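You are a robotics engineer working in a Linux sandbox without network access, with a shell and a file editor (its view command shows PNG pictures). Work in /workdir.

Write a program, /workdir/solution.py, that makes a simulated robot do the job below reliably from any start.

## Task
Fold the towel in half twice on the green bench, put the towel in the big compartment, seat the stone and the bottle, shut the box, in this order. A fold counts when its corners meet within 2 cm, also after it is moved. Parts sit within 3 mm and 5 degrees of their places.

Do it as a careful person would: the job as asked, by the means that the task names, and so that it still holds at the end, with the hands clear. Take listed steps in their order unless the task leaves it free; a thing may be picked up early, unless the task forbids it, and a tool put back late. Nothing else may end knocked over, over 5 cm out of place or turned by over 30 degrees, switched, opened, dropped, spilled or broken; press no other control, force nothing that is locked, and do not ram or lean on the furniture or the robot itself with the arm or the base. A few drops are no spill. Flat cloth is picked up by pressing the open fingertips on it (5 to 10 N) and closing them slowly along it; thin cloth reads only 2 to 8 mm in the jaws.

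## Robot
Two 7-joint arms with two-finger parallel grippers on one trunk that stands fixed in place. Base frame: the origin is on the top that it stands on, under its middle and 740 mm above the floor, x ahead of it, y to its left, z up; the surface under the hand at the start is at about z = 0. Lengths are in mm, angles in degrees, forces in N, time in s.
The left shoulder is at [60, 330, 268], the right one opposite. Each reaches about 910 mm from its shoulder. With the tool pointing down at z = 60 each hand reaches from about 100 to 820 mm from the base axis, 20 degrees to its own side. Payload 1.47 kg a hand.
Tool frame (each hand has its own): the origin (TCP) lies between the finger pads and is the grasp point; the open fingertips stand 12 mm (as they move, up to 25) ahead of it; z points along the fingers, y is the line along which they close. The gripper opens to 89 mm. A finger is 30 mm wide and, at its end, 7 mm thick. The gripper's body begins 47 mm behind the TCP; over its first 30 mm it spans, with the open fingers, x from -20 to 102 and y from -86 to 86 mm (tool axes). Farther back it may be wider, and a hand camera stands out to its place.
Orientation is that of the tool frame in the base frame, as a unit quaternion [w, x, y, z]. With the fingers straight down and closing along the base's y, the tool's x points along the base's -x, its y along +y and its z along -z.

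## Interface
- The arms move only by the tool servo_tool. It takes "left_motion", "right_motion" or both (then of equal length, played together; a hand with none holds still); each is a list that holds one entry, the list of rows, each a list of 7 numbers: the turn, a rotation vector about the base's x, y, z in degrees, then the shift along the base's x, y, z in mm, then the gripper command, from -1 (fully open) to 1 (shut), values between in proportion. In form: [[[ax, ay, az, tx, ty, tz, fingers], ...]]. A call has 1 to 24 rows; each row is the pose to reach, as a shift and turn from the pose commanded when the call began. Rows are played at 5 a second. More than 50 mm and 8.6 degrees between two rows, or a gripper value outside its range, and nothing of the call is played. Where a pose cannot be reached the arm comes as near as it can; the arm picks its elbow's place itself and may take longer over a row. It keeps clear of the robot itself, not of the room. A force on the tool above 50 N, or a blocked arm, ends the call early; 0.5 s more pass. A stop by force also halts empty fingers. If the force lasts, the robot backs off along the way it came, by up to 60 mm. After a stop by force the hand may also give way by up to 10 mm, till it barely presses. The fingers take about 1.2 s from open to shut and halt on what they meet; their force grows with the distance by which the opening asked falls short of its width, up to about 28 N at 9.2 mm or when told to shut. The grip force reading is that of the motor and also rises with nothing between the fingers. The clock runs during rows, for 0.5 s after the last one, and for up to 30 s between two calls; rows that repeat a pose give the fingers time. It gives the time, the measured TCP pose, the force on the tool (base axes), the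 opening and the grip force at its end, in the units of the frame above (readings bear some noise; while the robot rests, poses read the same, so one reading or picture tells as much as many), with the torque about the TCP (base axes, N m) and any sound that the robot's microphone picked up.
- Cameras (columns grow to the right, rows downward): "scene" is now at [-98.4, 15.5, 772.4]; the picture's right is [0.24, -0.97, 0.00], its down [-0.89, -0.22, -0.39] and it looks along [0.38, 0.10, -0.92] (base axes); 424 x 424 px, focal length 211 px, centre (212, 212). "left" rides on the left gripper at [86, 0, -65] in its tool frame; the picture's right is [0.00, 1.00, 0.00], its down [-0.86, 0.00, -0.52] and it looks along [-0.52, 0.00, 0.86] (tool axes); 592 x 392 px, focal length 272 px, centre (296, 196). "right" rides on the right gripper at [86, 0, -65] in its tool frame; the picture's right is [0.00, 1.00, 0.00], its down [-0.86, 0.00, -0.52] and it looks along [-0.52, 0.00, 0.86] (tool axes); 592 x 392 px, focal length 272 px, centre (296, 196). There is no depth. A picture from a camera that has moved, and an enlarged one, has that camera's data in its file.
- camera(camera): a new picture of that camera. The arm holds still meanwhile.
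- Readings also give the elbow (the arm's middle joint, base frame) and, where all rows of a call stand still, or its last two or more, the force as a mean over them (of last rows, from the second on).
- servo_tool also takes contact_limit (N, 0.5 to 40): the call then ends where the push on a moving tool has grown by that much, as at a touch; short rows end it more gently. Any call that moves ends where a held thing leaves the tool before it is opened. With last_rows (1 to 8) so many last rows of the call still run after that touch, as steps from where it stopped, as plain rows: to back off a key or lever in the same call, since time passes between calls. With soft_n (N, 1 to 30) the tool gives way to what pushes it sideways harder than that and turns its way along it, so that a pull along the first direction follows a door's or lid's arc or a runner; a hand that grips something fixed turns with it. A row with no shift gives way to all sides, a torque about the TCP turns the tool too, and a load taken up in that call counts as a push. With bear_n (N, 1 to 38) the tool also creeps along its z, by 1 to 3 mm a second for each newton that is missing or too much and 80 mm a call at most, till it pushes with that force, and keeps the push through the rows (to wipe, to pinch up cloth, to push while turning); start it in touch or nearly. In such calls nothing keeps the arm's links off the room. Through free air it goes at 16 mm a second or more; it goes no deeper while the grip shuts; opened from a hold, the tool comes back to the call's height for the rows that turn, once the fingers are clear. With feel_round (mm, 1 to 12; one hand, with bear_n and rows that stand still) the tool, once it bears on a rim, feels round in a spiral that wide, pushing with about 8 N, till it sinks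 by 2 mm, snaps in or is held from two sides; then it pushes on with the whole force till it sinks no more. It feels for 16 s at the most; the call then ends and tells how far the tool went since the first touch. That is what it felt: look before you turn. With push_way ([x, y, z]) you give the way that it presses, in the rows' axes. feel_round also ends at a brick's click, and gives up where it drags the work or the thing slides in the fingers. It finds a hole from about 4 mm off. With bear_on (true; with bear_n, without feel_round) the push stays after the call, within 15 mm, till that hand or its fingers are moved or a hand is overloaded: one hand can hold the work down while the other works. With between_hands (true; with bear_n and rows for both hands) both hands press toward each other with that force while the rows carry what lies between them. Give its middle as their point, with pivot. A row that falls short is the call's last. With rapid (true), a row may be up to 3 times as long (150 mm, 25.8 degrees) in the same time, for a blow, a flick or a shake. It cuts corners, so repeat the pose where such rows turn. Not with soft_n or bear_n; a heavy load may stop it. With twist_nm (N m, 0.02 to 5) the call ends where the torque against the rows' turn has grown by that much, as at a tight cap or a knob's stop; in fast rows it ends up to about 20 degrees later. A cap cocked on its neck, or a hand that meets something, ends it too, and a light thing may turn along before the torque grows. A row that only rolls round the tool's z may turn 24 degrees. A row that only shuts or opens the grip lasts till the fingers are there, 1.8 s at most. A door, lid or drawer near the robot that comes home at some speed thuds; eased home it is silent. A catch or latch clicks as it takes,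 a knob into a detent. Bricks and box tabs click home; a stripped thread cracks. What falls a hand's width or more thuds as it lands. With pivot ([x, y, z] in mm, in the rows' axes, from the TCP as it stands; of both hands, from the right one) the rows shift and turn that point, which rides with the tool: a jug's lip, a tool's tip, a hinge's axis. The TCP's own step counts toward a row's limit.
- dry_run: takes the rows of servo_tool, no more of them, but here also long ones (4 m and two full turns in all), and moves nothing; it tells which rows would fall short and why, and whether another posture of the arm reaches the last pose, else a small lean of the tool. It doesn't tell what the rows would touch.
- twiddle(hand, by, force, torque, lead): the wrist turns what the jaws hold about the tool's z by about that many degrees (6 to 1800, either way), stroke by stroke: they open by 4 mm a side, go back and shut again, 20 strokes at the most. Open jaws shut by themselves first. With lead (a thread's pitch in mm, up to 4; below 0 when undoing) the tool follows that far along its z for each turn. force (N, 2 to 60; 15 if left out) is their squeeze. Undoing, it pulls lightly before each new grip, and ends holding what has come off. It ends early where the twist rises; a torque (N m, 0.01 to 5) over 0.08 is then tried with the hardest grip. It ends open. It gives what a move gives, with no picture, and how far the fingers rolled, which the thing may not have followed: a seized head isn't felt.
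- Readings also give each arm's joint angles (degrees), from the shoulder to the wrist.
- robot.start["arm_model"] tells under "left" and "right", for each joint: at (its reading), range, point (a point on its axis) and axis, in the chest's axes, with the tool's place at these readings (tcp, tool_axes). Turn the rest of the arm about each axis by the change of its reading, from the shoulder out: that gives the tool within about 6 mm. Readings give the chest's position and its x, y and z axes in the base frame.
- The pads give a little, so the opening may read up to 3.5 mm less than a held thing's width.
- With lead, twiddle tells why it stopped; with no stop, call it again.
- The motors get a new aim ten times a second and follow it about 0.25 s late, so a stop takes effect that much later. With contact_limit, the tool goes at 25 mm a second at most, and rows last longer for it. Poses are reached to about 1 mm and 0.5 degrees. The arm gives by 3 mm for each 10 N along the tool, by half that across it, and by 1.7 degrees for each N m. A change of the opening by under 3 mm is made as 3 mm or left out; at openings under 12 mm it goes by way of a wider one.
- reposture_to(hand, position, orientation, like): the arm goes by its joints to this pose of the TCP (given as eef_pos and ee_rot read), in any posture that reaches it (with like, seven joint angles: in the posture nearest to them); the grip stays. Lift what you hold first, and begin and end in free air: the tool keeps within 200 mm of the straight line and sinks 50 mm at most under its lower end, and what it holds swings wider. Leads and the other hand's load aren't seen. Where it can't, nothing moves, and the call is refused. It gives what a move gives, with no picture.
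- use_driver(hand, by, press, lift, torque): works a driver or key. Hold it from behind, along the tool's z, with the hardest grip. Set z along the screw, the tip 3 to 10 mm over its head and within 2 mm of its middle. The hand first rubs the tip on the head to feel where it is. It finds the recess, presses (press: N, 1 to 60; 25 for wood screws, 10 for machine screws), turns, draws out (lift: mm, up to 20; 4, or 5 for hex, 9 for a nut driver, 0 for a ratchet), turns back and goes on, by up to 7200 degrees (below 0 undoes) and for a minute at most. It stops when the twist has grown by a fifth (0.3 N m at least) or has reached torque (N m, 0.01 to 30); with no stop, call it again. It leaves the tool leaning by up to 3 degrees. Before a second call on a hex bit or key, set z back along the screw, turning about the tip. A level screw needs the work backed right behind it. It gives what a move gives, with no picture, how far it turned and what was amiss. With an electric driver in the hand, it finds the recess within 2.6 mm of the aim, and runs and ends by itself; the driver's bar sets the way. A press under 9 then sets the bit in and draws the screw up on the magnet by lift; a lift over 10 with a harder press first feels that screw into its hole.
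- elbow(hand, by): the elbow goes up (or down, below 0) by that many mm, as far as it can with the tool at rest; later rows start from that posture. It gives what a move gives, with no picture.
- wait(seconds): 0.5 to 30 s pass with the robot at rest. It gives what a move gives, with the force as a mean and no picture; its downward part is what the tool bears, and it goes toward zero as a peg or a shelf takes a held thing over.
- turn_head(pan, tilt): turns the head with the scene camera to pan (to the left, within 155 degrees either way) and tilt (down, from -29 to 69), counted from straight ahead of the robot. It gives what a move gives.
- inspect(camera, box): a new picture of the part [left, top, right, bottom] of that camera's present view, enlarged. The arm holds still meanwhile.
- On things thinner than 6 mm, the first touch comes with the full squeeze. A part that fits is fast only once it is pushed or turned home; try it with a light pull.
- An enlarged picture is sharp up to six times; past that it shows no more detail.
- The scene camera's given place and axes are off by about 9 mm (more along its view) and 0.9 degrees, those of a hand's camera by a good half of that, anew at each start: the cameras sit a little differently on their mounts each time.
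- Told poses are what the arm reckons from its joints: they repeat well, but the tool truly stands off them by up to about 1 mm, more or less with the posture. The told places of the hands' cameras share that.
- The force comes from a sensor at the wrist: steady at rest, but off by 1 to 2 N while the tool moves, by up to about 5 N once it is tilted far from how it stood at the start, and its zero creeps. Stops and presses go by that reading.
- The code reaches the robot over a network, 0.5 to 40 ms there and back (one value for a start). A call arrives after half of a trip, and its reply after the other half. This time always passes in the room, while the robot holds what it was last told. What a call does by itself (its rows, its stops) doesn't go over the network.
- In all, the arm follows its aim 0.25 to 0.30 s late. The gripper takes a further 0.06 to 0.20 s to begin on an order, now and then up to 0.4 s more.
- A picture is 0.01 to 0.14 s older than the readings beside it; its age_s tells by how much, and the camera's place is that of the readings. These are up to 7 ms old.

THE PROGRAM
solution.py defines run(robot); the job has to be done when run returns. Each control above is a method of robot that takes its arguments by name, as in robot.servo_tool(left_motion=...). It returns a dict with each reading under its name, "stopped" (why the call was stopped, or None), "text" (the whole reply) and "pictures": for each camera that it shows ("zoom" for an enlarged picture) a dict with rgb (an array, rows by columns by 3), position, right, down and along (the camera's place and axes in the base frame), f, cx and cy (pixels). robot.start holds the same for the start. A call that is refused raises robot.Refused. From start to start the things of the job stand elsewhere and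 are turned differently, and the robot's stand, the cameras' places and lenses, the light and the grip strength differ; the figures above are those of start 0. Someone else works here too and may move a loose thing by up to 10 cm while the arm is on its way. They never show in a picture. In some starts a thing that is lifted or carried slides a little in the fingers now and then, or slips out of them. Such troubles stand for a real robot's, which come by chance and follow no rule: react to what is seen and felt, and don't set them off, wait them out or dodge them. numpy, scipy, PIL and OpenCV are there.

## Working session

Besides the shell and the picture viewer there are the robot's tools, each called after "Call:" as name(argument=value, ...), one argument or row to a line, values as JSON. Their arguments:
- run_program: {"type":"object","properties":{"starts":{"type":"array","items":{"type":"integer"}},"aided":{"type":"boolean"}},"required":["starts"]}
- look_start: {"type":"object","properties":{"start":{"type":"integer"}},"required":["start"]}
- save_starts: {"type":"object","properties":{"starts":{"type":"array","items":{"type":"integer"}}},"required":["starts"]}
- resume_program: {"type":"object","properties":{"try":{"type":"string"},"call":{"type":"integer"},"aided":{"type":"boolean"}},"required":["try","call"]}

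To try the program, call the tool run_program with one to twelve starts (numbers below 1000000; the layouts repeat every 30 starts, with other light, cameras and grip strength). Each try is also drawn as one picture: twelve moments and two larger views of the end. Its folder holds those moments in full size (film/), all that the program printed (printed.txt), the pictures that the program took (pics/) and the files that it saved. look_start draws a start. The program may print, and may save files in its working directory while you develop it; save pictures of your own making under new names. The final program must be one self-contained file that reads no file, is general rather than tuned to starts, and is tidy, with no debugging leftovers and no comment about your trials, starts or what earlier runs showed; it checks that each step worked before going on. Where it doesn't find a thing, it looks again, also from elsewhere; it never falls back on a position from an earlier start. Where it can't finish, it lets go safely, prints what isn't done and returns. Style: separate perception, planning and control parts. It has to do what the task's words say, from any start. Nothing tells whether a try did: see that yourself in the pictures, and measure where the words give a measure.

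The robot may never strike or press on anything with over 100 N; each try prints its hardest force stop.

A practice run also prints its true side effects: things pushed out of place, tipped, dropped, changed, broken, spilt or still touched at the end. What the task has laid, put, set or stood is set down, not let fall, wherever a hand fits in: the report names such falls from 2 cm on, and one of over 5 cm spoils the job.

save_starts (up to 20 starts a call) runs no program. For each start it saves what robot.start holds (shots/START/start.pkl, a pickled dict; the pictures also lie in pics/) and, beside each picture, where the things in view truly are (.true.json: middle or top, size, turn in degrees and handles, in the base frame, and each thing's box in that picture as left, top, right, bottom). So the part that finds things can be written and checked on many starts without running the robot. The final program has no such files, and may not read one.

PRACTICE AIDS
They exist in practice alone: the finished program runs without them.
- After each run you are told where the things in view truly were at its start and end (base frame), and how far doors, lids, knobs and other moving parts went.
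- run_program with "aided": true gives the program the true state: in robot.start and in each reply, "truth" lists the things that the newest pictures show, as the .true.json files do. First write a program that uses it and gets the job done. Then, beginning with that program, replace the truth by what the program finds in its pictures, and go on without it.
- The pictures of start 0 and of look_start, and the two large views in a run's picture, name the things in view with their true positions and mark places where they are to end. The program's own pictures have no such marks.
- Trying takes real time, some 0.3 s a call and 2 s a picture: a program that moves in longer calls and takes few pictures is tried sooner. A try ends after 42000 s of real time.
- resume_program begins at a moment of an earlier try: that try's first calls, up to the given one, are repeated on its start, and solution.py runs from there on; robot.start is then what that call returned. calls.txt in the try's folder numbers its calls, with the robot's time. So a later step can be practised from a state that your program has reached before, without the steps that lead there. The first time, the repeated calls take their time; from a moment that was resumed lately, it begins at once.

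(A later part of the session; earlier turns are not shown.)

```bash
cd /workdir/dev && python3 - <<'EOF'
from ed import *
F='g_strokes.py'
sub(F,'''def poise(stance, frames, height, tilts, room, opening=3.0):
    """Tilts each jaw at its frames so as to give its arm most room. Returns''','''def poise(stance, frames, height, tilts, room, opening=3.0, enough=25.0):
    """Tilts each jaw at its frames so as to give its arm enough room. Returns''')
sub(F,'(margins[index] < 25)','(margins[index] < enough)')
sub(F,'"stow": (0.0, 15.0, -15.0)}','"stow": (0.0, -5.0, 15.0, -15.0)}')
sub(F,'''        return poise(stance, stroke.frames(frames, along), height, tilts, self.room, opening)''','''        enough = 9.0 if stroke.kind == "stow" and height < 50 else 25.0
        return poise(stance, stroke.frames(frames, along), height, tilts, self.room, opening, enough)''')
EOF
cd ..; python3 dev/t46.py 208 flip; cat > dev/t48.py <<'EOF'
import re,glob,sys,ast,numpy as np
# per halving: held corner minus resting corner (along, outward), at touch-down and after release; left corner first
for log in sorted(glob.glob('/workdir/runs/*/log.txt')):
    run=log.split('/')[-2]
    if int(run[:3])<int(sys.argv[1]): continue
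    for l in open(log):
        if m:=re.search(r'SPAN ([\d.]+)',l): span=float(m[1])
        if m:=re.search(r'TOWEL (down|halved) top \d+ (\S+) (\d+)',l):
            K=np.array(ast.literal_eval(m[2]))
            if m[1]=='down': D=K; pairs=[sorted(np.flatnonzero(K[:,1]*s>0),key=lambda i:K[i,2]) for s in (1,-1)]
            elif all(len(p)==2 for p in pairs): print(run[9:],round(span),m[3],*['|'+' '.join('%d,%d'%tuple(v[:2]) for v in (D[a]-[0,147*s,0],D[b]-D[a],K[b]-K[a])) for (a,b),s in zip(pairs,(1,-1))],end=' ;; ')
EOF
python3 dev/t48.py 205
```

```text
213 -1r-1L24 35/0 w 2.9 p300:1,-2 -298,4 -296,4 | b294:1,-3 -291,5 -291,4 | l39:-2,3 16,-3 18,-2 | t10:-1,3 -9,1 -5,4 |
214 1r-1L0 35/-40 w 2.4 p300:3,-1 -296,0 -295,12 | b296:3,-1 -291,3 -291,14 | l33:-3,1 1,-5 10,-12 | t14:-3,2 -2,-2 2,-11 |
216 -1r-1L24 35/0 w 2.9 p297:-3,-3 -297,-3 -296,-1 | b297:-3,-3 -293,-2 -297,1 | l42:0,4 21,5 24,3 | t9:0,5 -4,7 -3,5 |
217 1l1L0 46/-40 w 2.7 p300:1,-2 -299,-3 -298,1 | b302:1,-2 -299,-1 -301,2 | l42:-2,1 7,2 25,-3 | t11:-1,2 5,5 9,4 |
219 1r-1L0 35/-20 w 2.7 p301:-5,-2 -301,1 -296,4 | b305:-5,-2 -298,2 -304,6 | l50:3,2 10,-1 36,-4 | t8:3,1 0,1 6,1 |
219 1r-1L0 35/-20 w 2.7 p307:-6,1 -306,2 -304,2 | b299:-5,2 -293,6 -298,5 | l31:4,-2 5,-3 8,-3 | t10:5,0 -6,-1 2,1 |
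219 1r-1L0 35/-20 w 2.7 p300:-2,8 -300,6 -298,5 | b302:-3,9 -293,8 -302,10 | l33:1,-9 9,-6 13,-5 | t10:1,-9 -4,-4 2,-3 |
221 1l1L0 46/-40 w 2.9 p305:1,12 -297,0 -304,9 | b299:1,12 -292,-1 -299,11 | l31:-1,-12 7,2 8,-7 | t20:-3,-12 6,3 4,-5 |
221 1l1L0 46/-40 w 2.9 p302:-1,-9 -301,-10 -297,5 | b294:-1,-9 -292,-9 -293,4 | l26:1,8 7,12 13,-2 | t16:1,8 3,13 7,-2 |
223 -1l1L0 46/-40 w 2.7 p304:-4,-9 -304,-8 -298,-3 | b305:-4,-9 -304,-7 -301,-3 | l35:1,5 11,8 21,3 | t13:1,5 4,9 10,7 |
226 1r-1L24 46/0 w 2.8 p301:-1,2 -300,-2 -298,-1 | b300:-1,2 -297,-1 -299,0 | l36:2,-2 16,2 19,2 | t8:2,-2 0,5 3,4 |
228 -1r-1L0 35/0 w 7.6 p295:6,0 -284,-2 -288,-3 | b302:6,1 -295,5 -296,5 | l50:-4,-1 32,-1 36,-3 | t20:-4,1 0,4 -17,5 |
228 1r-1L0 35/-40 w 2.9 p302:-4,25 -302,5 -281,14 | b299:-4,25 -298,5 -286,17 | l50:5,-25 18,-6 34,-28 | t32:1,-23 2,-3 23,-13 |
229 -1l1L0 46/-40 w 3.0 p307:-6,-9 -307,-14 -299,-14 | b302:-6,-9 -291,-8 -302,-14 | l25:4,6 5,4 16,7 | t15:4,6 4,6 12,9 |
228 -1r-1L0 35/0 w 2.9 p296:5,0 -290,-6 -286,-5 | b300:6,0 -286,-4 -294,-3 | l38:-5,-2 9,-4 18,-2 | t9:-4,0 -8,2 -5,2 |
240 1l1L0 46/-40 w 2.9 p300:0,0 -300,-2 -297,3 | b301:-1,0 -299,0 -301,5 | l40:0,0 4,-1 21,-6 | t6:0,1 3,4 5,1 |
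241 1l1L0 46/-40 w 2.7 p300:4,-2 -295,-1 -289,2 | b301:4,-2 -295,-1 -297,5 | l34:-4,2 0,0 11,-3 | t6:-4,2 -4,2 -1,1 |
242 1r-1L0 35/-20 w 2.9 p304:-6,-11 -304,-14 -294,-12 | b302:-6,-11 -301,-12 -298,-11 | l42:6,12 18,13 36,11 | t28:5,11 4,13 21,11 |
242 1r-1L0 35/-20 w 2.9 p303:-297,-1 -6,3 -303,1 | b296:-292,0 -6,3 -295,3 | l27:18,-2 6,-3 13,-5 | t19:17,1 4,-1 4,-4 |
246 -1r-1L24 35/0 w 2.8 p296:-295,1 -3,2 -293,-3 | b297:-292,4 -3,2 -296,0 | l44:24,-5 2,0 25,-1 | t8:-6,-2 1,2 -2,3 |
251 -1l1L0 46/-40 w 2.9 p297:1,-3 -295,0 -293,7 | b299:1,-3 -293,1 -296,9 | l34:-1,2 3,-6 8,-12 | t11:-1,2 0,-5 1,-8 |
252 1r-1L0 35/-40 w 2.8 p300:-1,1 -300,2 -298,6 | b304:-1,1 -295,4 -303,7 | l39:0,-1 6,-2 20,-5 | t7:0,-1 5,1 5,-1 |
253 -1l1L0 46/-40 w 2.8 p304:-4,-9 -304,-10 -298,-7 | b306:-4,-9 -305,-7 -302,-4 | l38:0,5 10,5 25,2 | t14:0,5 6,7 12,6 |
254 -1l1L0 46/-40 w 2.7 p307:-300,-5 -6,9 -306,19 | b306:-302,-5 -7,8 -304,18 | l39:15,2 6,-10 12,-21 | t27:11,3 7,-10 0,-21 |
254 -1l1L0 46/-40 w 2.4 p302:-2,-3 -302,6 -295,-3 | b298:-2,-3 -292,6 -297,-2 | l28:2,3 3,-12 15,0 | t17:2,3 0,-14 4,-1 |
258 1r-1L0 35/-20 w 2.7 p302:-2,1 -301,-4 -299,-2 | b299:-3,0 -294,-5 -298,-1 | l28:3,0 8,-2 13,-3 | t11:3,1 3,1 11,0 |
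259 1l1L0 46/-40 w 2.7 p306:-5,-11 -305,-13 -298,-12 | b303:-6,-10 -302,-9 -301,-8 | l25:3,8 6,7 16,9 | t20:2,8 4,12 15,12 |
259 1l1L0 46/-40 w 2.7 p306:-6,1 -305,17 -287,11 | b303:-6,1 -302,16 -293,14 | l37:7,-2 16,-4 34,-1 | t31:7,-2 5,-3 29,0 |
259 1l1L0 46/-40 w 2.7 p297:-296,-6 0,2 -293,5 | b292:-287,-7 0,2 -291,5 | l27:6,7 1,-1 14,-3 | t11:3,9 -1,1 4,-1 |
180 267 6 |-9,3 23,3 2,0 |2,-4 10,7 -1,-1 ;; 181 262 4 |2,4 16,-4 -1,0 |-1,-1 19,-6 1,0 ;; 182 262 8 |-4,6 14,-10 4,4 |-4,-1 20,-2 1,5 ;; 185 264 4 |4,4 9,-7 -3,1 |-3,-5 19,-2 0,2 ;; 186 267 18 |-3,7 15,-11 7,-5 |-5,-2 26,-3 15,-2 ;; 186 270 25 |5,14 8,-13 -3,-8 |3,24 14,-28 2,-23 ;; 186 262 22 |-5,-20 18,7 16,15 |-21,-9 42,-2 19,6 ;; 188 264 3 |2,4 11,-7 0,2 |-5,0 21,-5 2,0 ;; 190 262 10 |-12,3 24,-7 -10,-3 |0,-4 16,-3 -3,-1 ;; 190 260 12 |-3,7 16,-6 8,3 |-8,-2 23,1 3,5 ;; 193 264 4 |-7,2 21,4 2,0 |3,-3 10,5 -2,-3 ;; 195 267 9 |-15,2 27,-6 -8,-3 |-2,-2 20,-6 4,-3 ;; 197 267 16 |1,0 17,2 7,6 |4,7 19,-12 -2,0 ;; 186 270 16 |-2,5 14,-9 4,-3 |1,-5 21,0 7,1 ;; 186 270 16 |-1,5 14,-10 4,-3 |1,-5 21,-1 6,2 ;; 213 267 5 |1,3 9,-4 -3,3 |-6,-1 20,-6 1,-2 ;; 214 267 12 |-12,4 21,-6 -12,-3 |-6,-4 20,-4 -1,-2 ;; 216 270 14 |0,5 9,-8 -3,-3 |1,-5 11,-1 -2,1 ;; 217 272 5 |-8,2 22,-7 -5,0 |-2,-5 9,-5 -2,-2 ;; 219 262 6 |-4,6 12,-9 -4,2 |-3,-4 16,3 -3,5 ;; 219 262 7 |0,5 10,-5 0,2 |4,-8 12,4 1,5 ;; 219 262 9 |0,7 12,-5 1,1 |-1,-3 18,-1 9,1 ;; 221 262 15 |1,6 18,-4 -10,-8 |-1,-5 25,6 12,-2 ;; 221 264 13 |1,3 14,-5 -12,2 |0,-2 22,-4 -9,2 ;; 223 260 10 |-1,3 14,-1 -9,-4 |1,-3 7,4 -5,-5 ;; 226 264 4 |0,4 11,-5 -1,1 |0,-6 13,-1 2,2 ;; 228 262 11 |4,5 5,-6 0,4 |-6,-1 21,-4 -1,2 ;; 228 264 26 |8,-13 1,13 -8,14 |-24,0 42,-3 24,3 ;; 229 262 10 |-5,3 11,-2 -8,-5 |0,-4 10,1 0,-6 ;; 240 270 5 |3,4 11,-7 -5,1 |-6,-3 24,-7 0,-1 ;; 241 270 7 |-5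,1 22,4 -3,0 |2,-4 13,6 -4,-5 ;; 242 260 12 |1,-1 9,3 -1,11 |1,-2 10,-1 -11,5 ;; 242 262 14 |0,0 10,1 2,6 |-9,1 20,-2 3,5 ;; 242 264 11 |-6,0 14,-5 -4,3 |-3,2 14,-8 -2,-1 ;; 246 264 13 |-2,4 11,-9 1,-2 |-1,-5 17,-1 6,1 ;; 251 267 9 |-7,4 22,-5 -3,1 |1,-5 21,4 -7,5 ;; 252 267 6 |0,4 10,-9 -2,-1 |0,-5 13,-5 2,-2 ;; 253 260 10 |-1,4 11,-1 -9,-4 |2,-3 8,2 -3,-6 ;; 254 264 24 |-13,-19 30,2 8,-1 |-18,-18 28,-5 23,-8 ;; 254 267 12 |2,5 10,-3 -3,-2 |-7,-5 31,-3 6,4 ;; 258 262 3 |-8,4 17,-10 -2,2 |-7,-1 20,-3 -1,0 ;; 259 260 11 |2,3 13,0 -2,7 |0,-4 11,3 -10,5 ;; 259 267 19 |-4,-11 19,9 8,13 |-10,-11 18,1 1,6 ;; 259 264 12 |1,5 13,-6 -11,-3 |-1,0 8,-7 1,0 ;; 
```

```bash
cd /workdir && ls && cp -r src src_v15 && wc -l src/* && cat dev/build.py && cat dev/b.sh && cat dev/e75.py
```

```text
dev
pics
runs
shots
solution.py
src
src_v1
src_v10
src_v11
src_v12
src_v13
src_v14
src_v2
src_v3
src_v4
src_v5
src_v6
src_v7
src_v8
src_v9
start0
   258 src/a_head.py
   107 src/b_view.py
   335 src/c_edges.py
   203 src/d_towel.py
   142 src/e_arm.py
   118 src/f_route.py
   192 src/g_parts.py
   767 src/g_strokes.py
   438 src/h_control.py
   273 src/i_parts.py
   123 src/i_unfurl.py
   370 src/j_folder.py
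    34 src/k_job.py
  3360 total
import glob,sys,re
src=''.join(open(f).read() for f in sorted(glob.glob('/workdir/src/[a-z]_*.py')))
open('/workdir/dev/lib.py','w').write(src)
if sys.argv[1:2]==['final']:
    src=''.join(l for l in src.splitlines(True) if not re.match(r'\s+(note|tw|peek|peek2|stash|hfelt|hedge|hslide)\(|\s+_S\[',l)); sys.argv.pop(1); open('/workdir/solution.py','w').write(src)
if len(sys.argv)>1:
    open('/workdir/solution.py','w').write(src+''.join('\n\n'+open(f).read() for f in sys.argv[1:]))
python3 dev/build.py dev/tail.py dev/hooks.py "$@"
LIMIT = 3600
```

```bash
cd /workdir && cat src/j_folder.py src/k_job.py
```

```text
class Folder:
    """Handles the towel. `stroke` is the last one that laid it down, at the frame `station`; that is None once its folds are spoilt."""

    FOUR_LAYERS, TIP_REACHES = (3.65, 8.0), np.array([(14.5, 14.5), (18.5, 9.0), (9.0, 18.5)])
    ALL_LAYERS = {"flip": 1.7, "stow": 4.0}

    def __init__(self, place, packer):
        self.place, self.arms, self.eyes, self.packer = place, place.arms, place.eyes, packer
        self.planner = StrokePlanner(place.room, place.things["box"], place.edges)
        self.stance = self.state = self.stroke = self.station = self.middle = None
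        self.failed_bites, self.shifts_made, self.spreads_made = [], 0, 0

    @property
    def hands(self):
        return [jaw.hand for jaw in self.stance]

    @property
    def joints(self):
        return {hand: self.arms.joints(hand) for hand in self.hands}

    @property
    def holding(self):
        return [self.arms.holds_cloth(hand) for hand in self.hands]

    @property
    def loose(self):
        return {name: thing.prism for name, thing in self.place.things.items() if name in SEATS}

    def _check_grip(self):
        if not all(self.holding):
            raise Trouble("the towel is not in the fingers")

    def _see(self, hand):
        return Towel([self.eyes.look(hand)], self.place.bench)

    def _play(self, states, openings=None, **options):
        openings = [self.arms.opening[self.hands[0]]] * len(states) if openings is None else openings
        paths = {jaw.hand: [jaw.pose(state[index], max(opening, 3.0)) for state, opening in zip(states, openings)]
                 for index, jaw in enumerate(self.stance)}
        touched = self.arms.play(paths, dict.fromkeys(paths, openings), lenient=True, **options)
        self.state = states[-1].copy()
        return touched

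    def _glide(self, states, step, settle=0, **options):
        return self._play([*glide([self.state, *states], step), *[states[-1]] * settle], **options)

    def _at_height(self, height):
        return np.c_[self.state[:, :3], np.full(len(self.state), height), self.state[:, 4]]

    def _tip_height(self):
        return self.arms.pose(self.hands[0]).outward([0, 0, tip_length(0.0)])[2]

    def _choose(self, holds):
        """The best course for one of the holds, with the loose things taken out of its way."""
        place = self.place
        spots = self.failed_bites + [prism.centre for prism in self.loose.values() if place.towel.covers(prism)] * 3
        wary = [replace(hold, cost=hold.cost + 25 * sum(norm(bite[:2] - spot) < 35 for bite in hold.bites for spot in spots))
                for hold in holds]
        for course in self.planner.courses(wary, place.towel, self.loose, self.shifts_made):
            approaches = [plan_approach(part, place.room.without(*SEATS)) for part in (course, course.sequel)[:1 + course.ends_at_berth]]
            if all(approach is not None for approach in approaches):
                stuck = (name for name in reversed(SEATS) if not self.packer.clear(name, partial(course.leeway, place.towel)))
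                return self._choose(holds) if any(map(self.planner.shun, stuck)) else (course, approaches)
        raise Trouble("the hands do not get at the towel")

    def _box_has_moved(self):
        """Looks at the box, and plans anew if it is not where it was. Returns whether that is so."""
        place = self.place
        place.look_round(place.things["box"])
        shifted = norm(place.things["box"].prism.corners() - self.planner.box.corners()).max() > 6
        if shifted:
            self.planner = StrokePlanner(place.room, place.things["box"], place.edges)
        return shifted

    def _laid(self, stroke, station):
        self.stroke, self.station, self.middle, self.shifts_made = stroke, station, stroke.middle(station), 0
        self.spreads_made = self.spreads_made + 1 if stroke is SPREAD else 0

    def _feel(self, frame, floor):
        """Pats a spot with the shut fingertips. Returns how far over the height `floor` they come to rest."""
        over = PAT.state(frame[None], 0.0, floor + 24.0)
        height = max(self.state[0, 3], over[0, 3])
        self._glide([self._at_height(height), PAT.state(frame[None], 0.0, height), over], 20.0, settle=2)
        self._glide([self._at_height(floor + 4.0)], 6.0, contact_limit=4.0)
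        self._play([self._at_height(self._tip_height())] * 7, bear_n=PAT.force)
        felt = self._tip_height() - floor
        note("FEEL", floor, felt); _S["feel"] = felt
        self._glide([over], 20.0)
        return felt

    def _find_stack(self, stroke, guess, floor):
        """Looks at the four tips from over the cloth. Returns the frame of the twice folded towel."""
        self._glide([PAT.state(placed(guess, 12.0, 75.0 * stroke.side * (self.stance[0].side != stroke.side))[None], 0.0, 95.0)], 30.0)
        self._play([self.state], [0.0])
        towel = Towel([self.eyes.look(self.hands[0])], self.place.bench, floor + 3.0, "box" if floor else "bench")
        peek2("loosed", self); tw("loosed", guess)
        return placed(towel.square_corner(*stroke.tips(towel.aligned(guess))), 0.0, 0.0, -45 * stroke.side)

    def _tips_meet(self, stroke, stack, floor):
        """Feels whether all four layers reach to the corner of the twice folded towel."""
        spots = (placed(stack, ahead - 7.0, stroke.side * (aside - 15.0)) for ahead, aside in self.TIP_REACHES)
        tw("tips", stack)
        meet = any(self.FOUR_LAYERS[0] < self._feel(spot, floor) < self.FOUR_LAYERS[1] for spot in spots)
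        self._glide([self._at_height(90.0)], 20.0)
        hfelt(stack)
        return meet

    def _aim_pinch(self, course):
        """Looks at the corner from just over it. Returns the frames for the pinch."""
        bite, way = course.carry[0][0, :3], course.stroke.side
        tip = placed(bite, -PINCH_ROOM, -way * PINCH_INSET, 45 * way)
        corner = self._see(self.hands[0]).corner_near(tip[:2], tip[2], 15.0, 0.1)
        if corner is None:
            raise Trouble("the towel is not where it was")
        frame = next(hold.bites[0] for hold in pinching_holds(corner.frame, corner.spread) if hold.stroke == course.stroke)
        tw(f"pinch {corner.point - tip[:2]} {corner.spread:.0f} {wrap(frame[2] - bite[2]):.0f}", frame)
        return np.r_[frame[:2], bite[2] + wrap(frame[2] - bite[2])][None]

    def _take_stance(self, jaw, state):
        self.stance, self.state = (jaw,), state
        self.arms.move({jaw.hand: jaw.pose(state[0], max(self.arms.opening[jaw.hand], 3.0))}, step=20.0, settle=1)

    def _arrive(self, course, approach):
        """Brings the open jaw over the start of a course."""
        place, (jaw,) = self.place, course.stance
        place.rest(other(jaw.hand))
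        place.rise(jaw.hand)
        self.arms.grip({jaw.hand: course.stroke.opening})
        place.go(jaw.hand, approach)
        self._take_stance(jaw, course.carry[0] + [0, 0, 0, 75.0, 0])

    def _take_hold(self, course):
        """Presses the fingertips on the cloth and, unless it is only to slide, rubs it up between them."""
        rub, (jaw,) = RUBS[course.stroke.kind], course.stance
        frames = self._aim_pinch(course) if course.stroke.kind == "pinch" else course.carry[0][:, :3]
        if not self.place.towel.is_seen_by(self.eyes.look(jaw.hand)):
            raise Trouble("the towel is not where it was")
        self._glide([rub.state(frames, rub.first, 44.0)], 20.0, settle=3)
        self._glide([rub.state(frames, rub.first)], 6.0, contact_limit=6.0)
        if (self.arms.pose(jaw.hand).point - jaw.pose(self.state[0], rub.first).point)[2] > 14:
            raise Trouble("the fingers met something under the towel")
        if not self.place.towel.is_seen_by(self.eyes.look(jaw.hand)):
            raise Trouble("the towel is not where it was")
        if course.stroke is not SHIFT:
            self._play([rub.state(frames, opening) for opening in rub.openings], rub.openings, bear_n=rub.force)
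            self._play([self.state] * 3)
            self._check_grip()
            if self.arms.width(jaw.hand) > 20:
                raise Trouble("the fingers hold more than cloth")

    def _slide(self, course):
        """Slides the towel over the bench."""
        start, pressing = course.carry[0][0, :3], {"bear_n": RUBS["shift"].force, "push_way": [0.0, 0.0, -1.0]}
        self._play([self._at_height(2.0)] * 3, **pressing)
        self._glide(course.lay, 12.0, settle=2, **pressing)
        hslide(self, 7.5)
        self._glide([self._at_height(80.0)], 20.0)
        self.middle = moved(np.r_[self.place.towel.prism.centre, 0.0], start, course.station)[:2]
        self.station = None if self.station is None else moved(self.station, start, course.station)
        self.shifts_made += 1

    def _scoop(self, course):
        """Reaches under the hem that stands out over the bench's edge, raises it and shuts the jaw on it."""
        shut, openings = course.carry[0], np.r_[np.linspace(FULL_OPENING, 0.0, 9), 0.0, 0.0]
        peek2("pushed", self); tw("pushed", placed(shut[0], -SCOOP_DEPTH, -course.stroke.offsets[0]))
        self._glide([scooping_state(shut, FULL_OPENING, 40.0, -15.0)], 20.0, settle=3)
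        if not self._glide([scooping_state(shut, FULL_OPENING, *key) for key in SCOOP_WAYS[course.stroke.kind]], 10.0, contact_limit=7.0):
            peek2("raised", self)
            self._play([scooping_state(shut, opening) for opening in openings], openings)
            self._play([self.state] * 2)
            peek2("bitten", self); tw(f"bitten {self.arms.width(self.hands[0])}", placed(shut[0], -SCOOP_DEPTH, -course.stroke.offsets[0]))
            if self.arms.width(self.hands[0]) > self.ALL_LAYERS[course.stroke.kind]:
                return
            self._play([scooping_state(shut, opening) for opening in openings[::-1]], openings[::-1])
        self._glide([scooping_state(shut, FULL_OPENING, 40.0, down) for down in (20, -40)], 10.0)
        raise Trouble("the hem of the towel was not scooped up whole")

    def _release(self, stroke):
        """Opens the jaws, rising so that a tilted one does not dig in, draws them off the hem and lifts them."""
        (opening, back, away), parts = stroke.release, np.r_[np.linspace(0, 1, 4 if stroke is HALVE else 9)[1:], 1.0]
        step = np.c_[placed(self.state, -back) - self.state[:, :3], np.abs(np.sin(np.radians(self.state[:, 4:]))) * (opening / 2, 0.0)]
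        self._play([self.state + part * step for part in parts], opening * parts)
        self._glide([np.c_[placed(self.state, back - away), self.state[:, 3:] + (2.0, 0.0)]], 6.0)
        self._glide([self._at_height(85.0)], 15.0)

    def _lift(self, course):
        self.station = None
        self._glide(course.carry[1:], 22.0 if course.stroke.scooped else 32.0, settle=2)
        self._check_grip()

    def _spread(self, course):
        """Draws the hanging towel out over the bench."""
        self._glide(course.lay, 20.0, settle=1)
        self._check_grip()
        self._release(SPREAD)
        self._laid(SPREAD, course.station)

    def _aim_halving(self, station):
        """The station that suits the corners on the bench, or None unless the hands' cameras show both lying flat."""
        sights = [self._see(hand) for hand in self.hands]
        corners = [next(filter(None, (towel.corner_near(tips[:2], tips[2], 80.0, 0.4) for towel in towels)), None)
                   for tips, towels in zip(HALVE.tips(station), (sights, sights[::-1]))]
        note("resting", [c and (Rect(station[:2], station[2], (0, 0)).inward(c.point), round(c.spread), round(c.merit, 2)) for c in corners]); tw("resting", station)
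        if None in corners or abs(norm(corners[0].point - corners[1].point) - TOWEL_SIDE) > 12:
            return None
        left, right = (corner.point for corner in corners)
        return np.r_[(left + right) / 2, station[2] + wrap(heading(left_of(right - left)) - station[2])]

    def _stretch(self):
        """Moves the hands apart till the hem between them is taut. Returns how far apart they are then."""
        apart, tensions = at_height(unit(self.state[:, :2] - self.state[::-1, :2]), 0.0), []
        for _ in range(16):
            self._play([self.state + np.c_[1.25 * apart, np.zeros((2, 2))]] * 3)
            tensions.append(-np.mean([self.arms.force(hand) @ way for hand, way in zip(self.hands, apart)]))
            if tensions[-1] - min(tensions[-4:]) > 1.0:
                break
        note("SPAN", norm(self.state[0, :2] - self.state[1, :2]), np.round(tensions, 1))
        return norm(self.state[0, :2] - self.state[1, :2]) - 2.0

    def _spread_from_air(self, hand, top):
        """Draws out on the bench a towel that hangs from a hand near `top`."""
        course = self.planner.spreading(hand, top, self.loose)
        if course is None:
            raise Trouble("there is no room to lay the towel down")
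        self.place.steer(hand, course.stance[0].pose(course.carry[0][0]))
        self.stance, self.state = course.stance, course.carry[0]
        self._lift(course)
        self._spread(course)

    def _unfurl(self, pinch):
        """Gets two corners of the pinched towel into the hands and halves it, or else lays it down again."""
        unfurler = Unfurler(self.place, pinch.meeting)
        try:
            depth = unfurler.unfurl()
        except Trouble:
            return self._spread_from_air(unfurler.give_up(), pinch.meeting.top)
        return self._halve(pinch.sequel, pinch.meeting.runner, depth)

    def _halve(self, course, runner, depth):
        """Lays the lower half on the bench and the held corners on its corners."""
        stash(self, course, depth)
        self.stance, self.state = course.stance, course.carry[0]
        self.arms.move({jaw.hand: jaw.pose(state) for jaw, state in zip(self.stance, self.state)}, step=20.0, settle=2, lenient=True)
        inset = TOWEL_SIDE - HOLDER_GRIP[1] - self._stretch()
        grips = [(depth, inset) if hand == runner else HOLDER_GRIP for hand in self.hands]
        states = halving_states(course, course.station, grips)
        self._glide([spanned(state, norm(states[0][0, :2] - states[0][1, :2])) for state in course.carry[1:-1]] + states[:1], 28.0, settle=5)
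        peek2("hang", self)
        for tries_left in (2, 1, 0):
            self._glide(states[1:SIGHTING + 1], 22.0, settle=1)
            self._check_grip()
            peek2("lay", self)
            station = self._aim_halving(course.station)
            if station is not None or not tries_left:
                break
            self._glide([states[2], states[1] + [0, 0, 0, 40, 0]], 28.0, settle=5)
        station = course.station if station is None else station
        for key, step in ((5, 18.0), (6, 16.0), (7, 10.0)):
            self._glide([halving_states(course, station, grips)[key]], step, settle=1)
            self._check_grip()
            better = self._aim_halving(station) if key == 5 else None
            station = station if better is None else better
        peek2("down", self); tw("down", station)
        self._release(HALVE)
        peek2("off", self); tw("halved", station)
        self._laid(HALVE, station)

    def _flip(self, course):
        """Lays the held end on the other one and checks both folds."""
        stroke, (jaw,), stowing = course.stroke, course.stance, STOWS[-course.stroke.side]
        station = placed(np.r_[self._see(jaw.hand).square_corner(*stroke.tips(course.station))[:2], course.station[2]], -stroke.length)
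        guess = placed(station, stroke.length, 0.0, 180.0)
        peek2("carried", self); tw(f"carried {station - course.station}", guess)
        self._glide([state + np.r_[station - course.station, 0, 0] for state in course.lay], 14.0, settle=1)
        self._check_grip()
        peek2("landed", self); tw("landed", guess)
        self._release(stroke)
        self._laid(stroke, station)
        self._take_stance(Jaw(jaw.hand, -jaw.side), PAT.state(placed(guess, 12.0)[None], 0.0, 95.0))
        stack = self._find_stack(stowing, guess, 0.0)
        bare = max((placed(stack, ahead, aside * stowing.side) for ahead, aside in ((-16, 0), (-16, 30), (10, -26), (35, -26))),
                   key=lambda frame: min(self.planner.room.clearance(frame[:2]), 30.0))
        if not self._tips_meet(stowing, stack, self._feel(bare, 0.0)):
            self.station = None

    def _stow(self, course):
        """Lays the folded towel in the box and checks its corners."""
        stroke, station, (jaw,) = course.stroke, course.station, course.stance
        peek2("carried", self); tw("carried", self.state[0])
        self._glide(course.lay, 16.0, settle=1)
        peek2("landed", self); tw("landed", station)
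        self._release(stroke)
        self._laid(stroke, station)
        if np.isfinite(self.planner.feeling(jaw, station[None], stroke.side)):
            self._take_stance(replace(jaw, lean=0.0), PAT.state(placed(station, 12.0)[None], 0.0, 95.0))
            stack, ledge = self._find_stack(stroke, station, BOX_FLOOR), placed(station, 12.0, -29.5 * stroke.side)
            top = self.planner.box.height if self.planner.box.distance(ledge) > -BOX_WALL else INSERT_TOP
            if norm(stack - station) > 45 or not self._tips_meet(stroke, stack, BOX_FLOOR + self._feel(ledge, top)):
                self.station = None

    def let_go(self):
        """Opens the fingers close over whatever is under them and takes the hands up."""
        arms = self.arms
        if not self.stance:
            return
        hands, self.stance = [hand for hand in HANDS if hand in self.hands or arms.holds_cloth(hand)], None
        for hand in hands:
            if arms.holds_cloth(hand) and arms.aim[hand].point[2] > 60:
                with contextlib.suppress(Trouble):
                    arms.move({hand: arms.aim[hand].at(50.0)}, step=10.0, lenient=True, contact_limit=6.0)
        if min(arms.opening[hand] for hand in hands) < 30:
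            arms.grip(dict.fromkeys(hands, 56.0), rows=4)
        middle = np.mean([arms.aim[hand].point for hand in hands], axis=0)
        with contextlib.suppress(Trouble):
            arms.move({hand: arms.aim[hand].shifted(max(100 - middle[2], 1.0) * UP) for hand in hands}, step=20.0, lenient=True)
            arms.move({hand: arms.aim[hand].shifted(25 * UP + 20 * unit(arms.aim[hand].point - middle)) for hand in hands}, lenient=True)

    @property
    def stowed(self):
        return self.station is not None and self.stroke.kind == "stow"

    def check_inside(self):
        """Looks whether all of the towel lies in the compartment."""
        place = self.place
        compartment = compartment_of(place.measure("box"))
        towel = Towel([place.look_at(at_height(compartment.centre, 20.0))], place.bench, BOX_FLOOR + 5.0)
        note("INSIDE", compartment.distance(towel.outline).max(), towel.area)
        if compartment.distance(towel.outline).max() > 10:
            self.station = None

    def find_holds(self):
        """Looks at the towel. Returns the holds that take it further: to the next fold if the last one is good."""
        place, kind = self.place, self.stroke and self.stroke.kind
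        near, self.middle = self.middle, None
        towel = place.find_towel(near)
        if towel.overlaps(place.things["box"].prism):
            self._box_has_moved()
            return plucking_holds(towel)
        with contextlib.suppress(Trouble):
            if self.station is not None and kind in ("halve", "flip"):
                return folded_holds(towel, self.stroke, self.station)
        return plucking_holds(towel) if kind == "flip" else unfolding_holds(towel, self.spreads_made)

    def make(self, holds):
        """Makes the stroke of the best of these holds, or slides the towel to where it can be made."""
        course, approaches = self._choose(holds)
        note("COURSE", course.stroke.kind, course.stance, course.cost, course.carry[0][:, :3].round().tolist(), course.station)
        if course.ends_at_berth:
            if course.sequel.stroke.kind == "stow" and self._box_has_moved():
                raise Trouble("the box is not where it was")
            brink = course.sequel.brink
            course = course.fitted_to(edge_near(self.place.look_at(at_height(brink, 0.0), 300.0), brink))
            hedge(course.sequel, brink)
        self.failed_bites += list(course.carry[0][:, :2])
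        try:
            self._arrive(course, approaches[0])
            self._take_hold(course)
            if course.stroke is SHIFT:
                self._slide(course)
                if course := course.sequel:
                    self._arrive(course, approaches[1])
                    self._scoop(course)
            if course:
                self._lift(course)
                {"pinch": self._unfurl, "flip": self._flip, "stow": self._stow, "spread": self._spread}[course.stroke.kind](course)
            self.failed_bites = []
        finally:
            self.let_go()


# ======================================================================================
# The job
# ======================================================================================

def pack_towel(place, packer):
    folder = Folder(place, packer)
    for _ in range(120):
        persist(lambda: folder.make(folder.find_holds()), 8)
        if folder.stowed:
            place.towel = None
            persist(folder.check_inside, 3)
        if folder.stowed:
            return
    raise Trouble("its folds did not come out neat")


def run(robot):
    place = Workplace(robot)
    packer = Packer(place)
    steps = {"find the things": lambda: persist(place.survey, 3),
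             "fold the towel and put it in the box": lambda: pack_towel(place, packer),
             "seat the stone": lambda: persist(lambda: packer.seat("stone"), 12),
             "seat the bottle": lambda: persist(lambda: packer.seat("bottle"), 12),
             "shut the box": lambda: persist(lambda: packer.seat("lid"), 12)}
    for index, step in enumerate(steps.values()):
        try:
            step()
        except Trouble as trouble:
            print(f"Not done: {'; '.join(list(steps)[index:])} ({trouble}).")
            break
    with contextlib.suppress(Trouble):
        place.rest(*HANDS)
```

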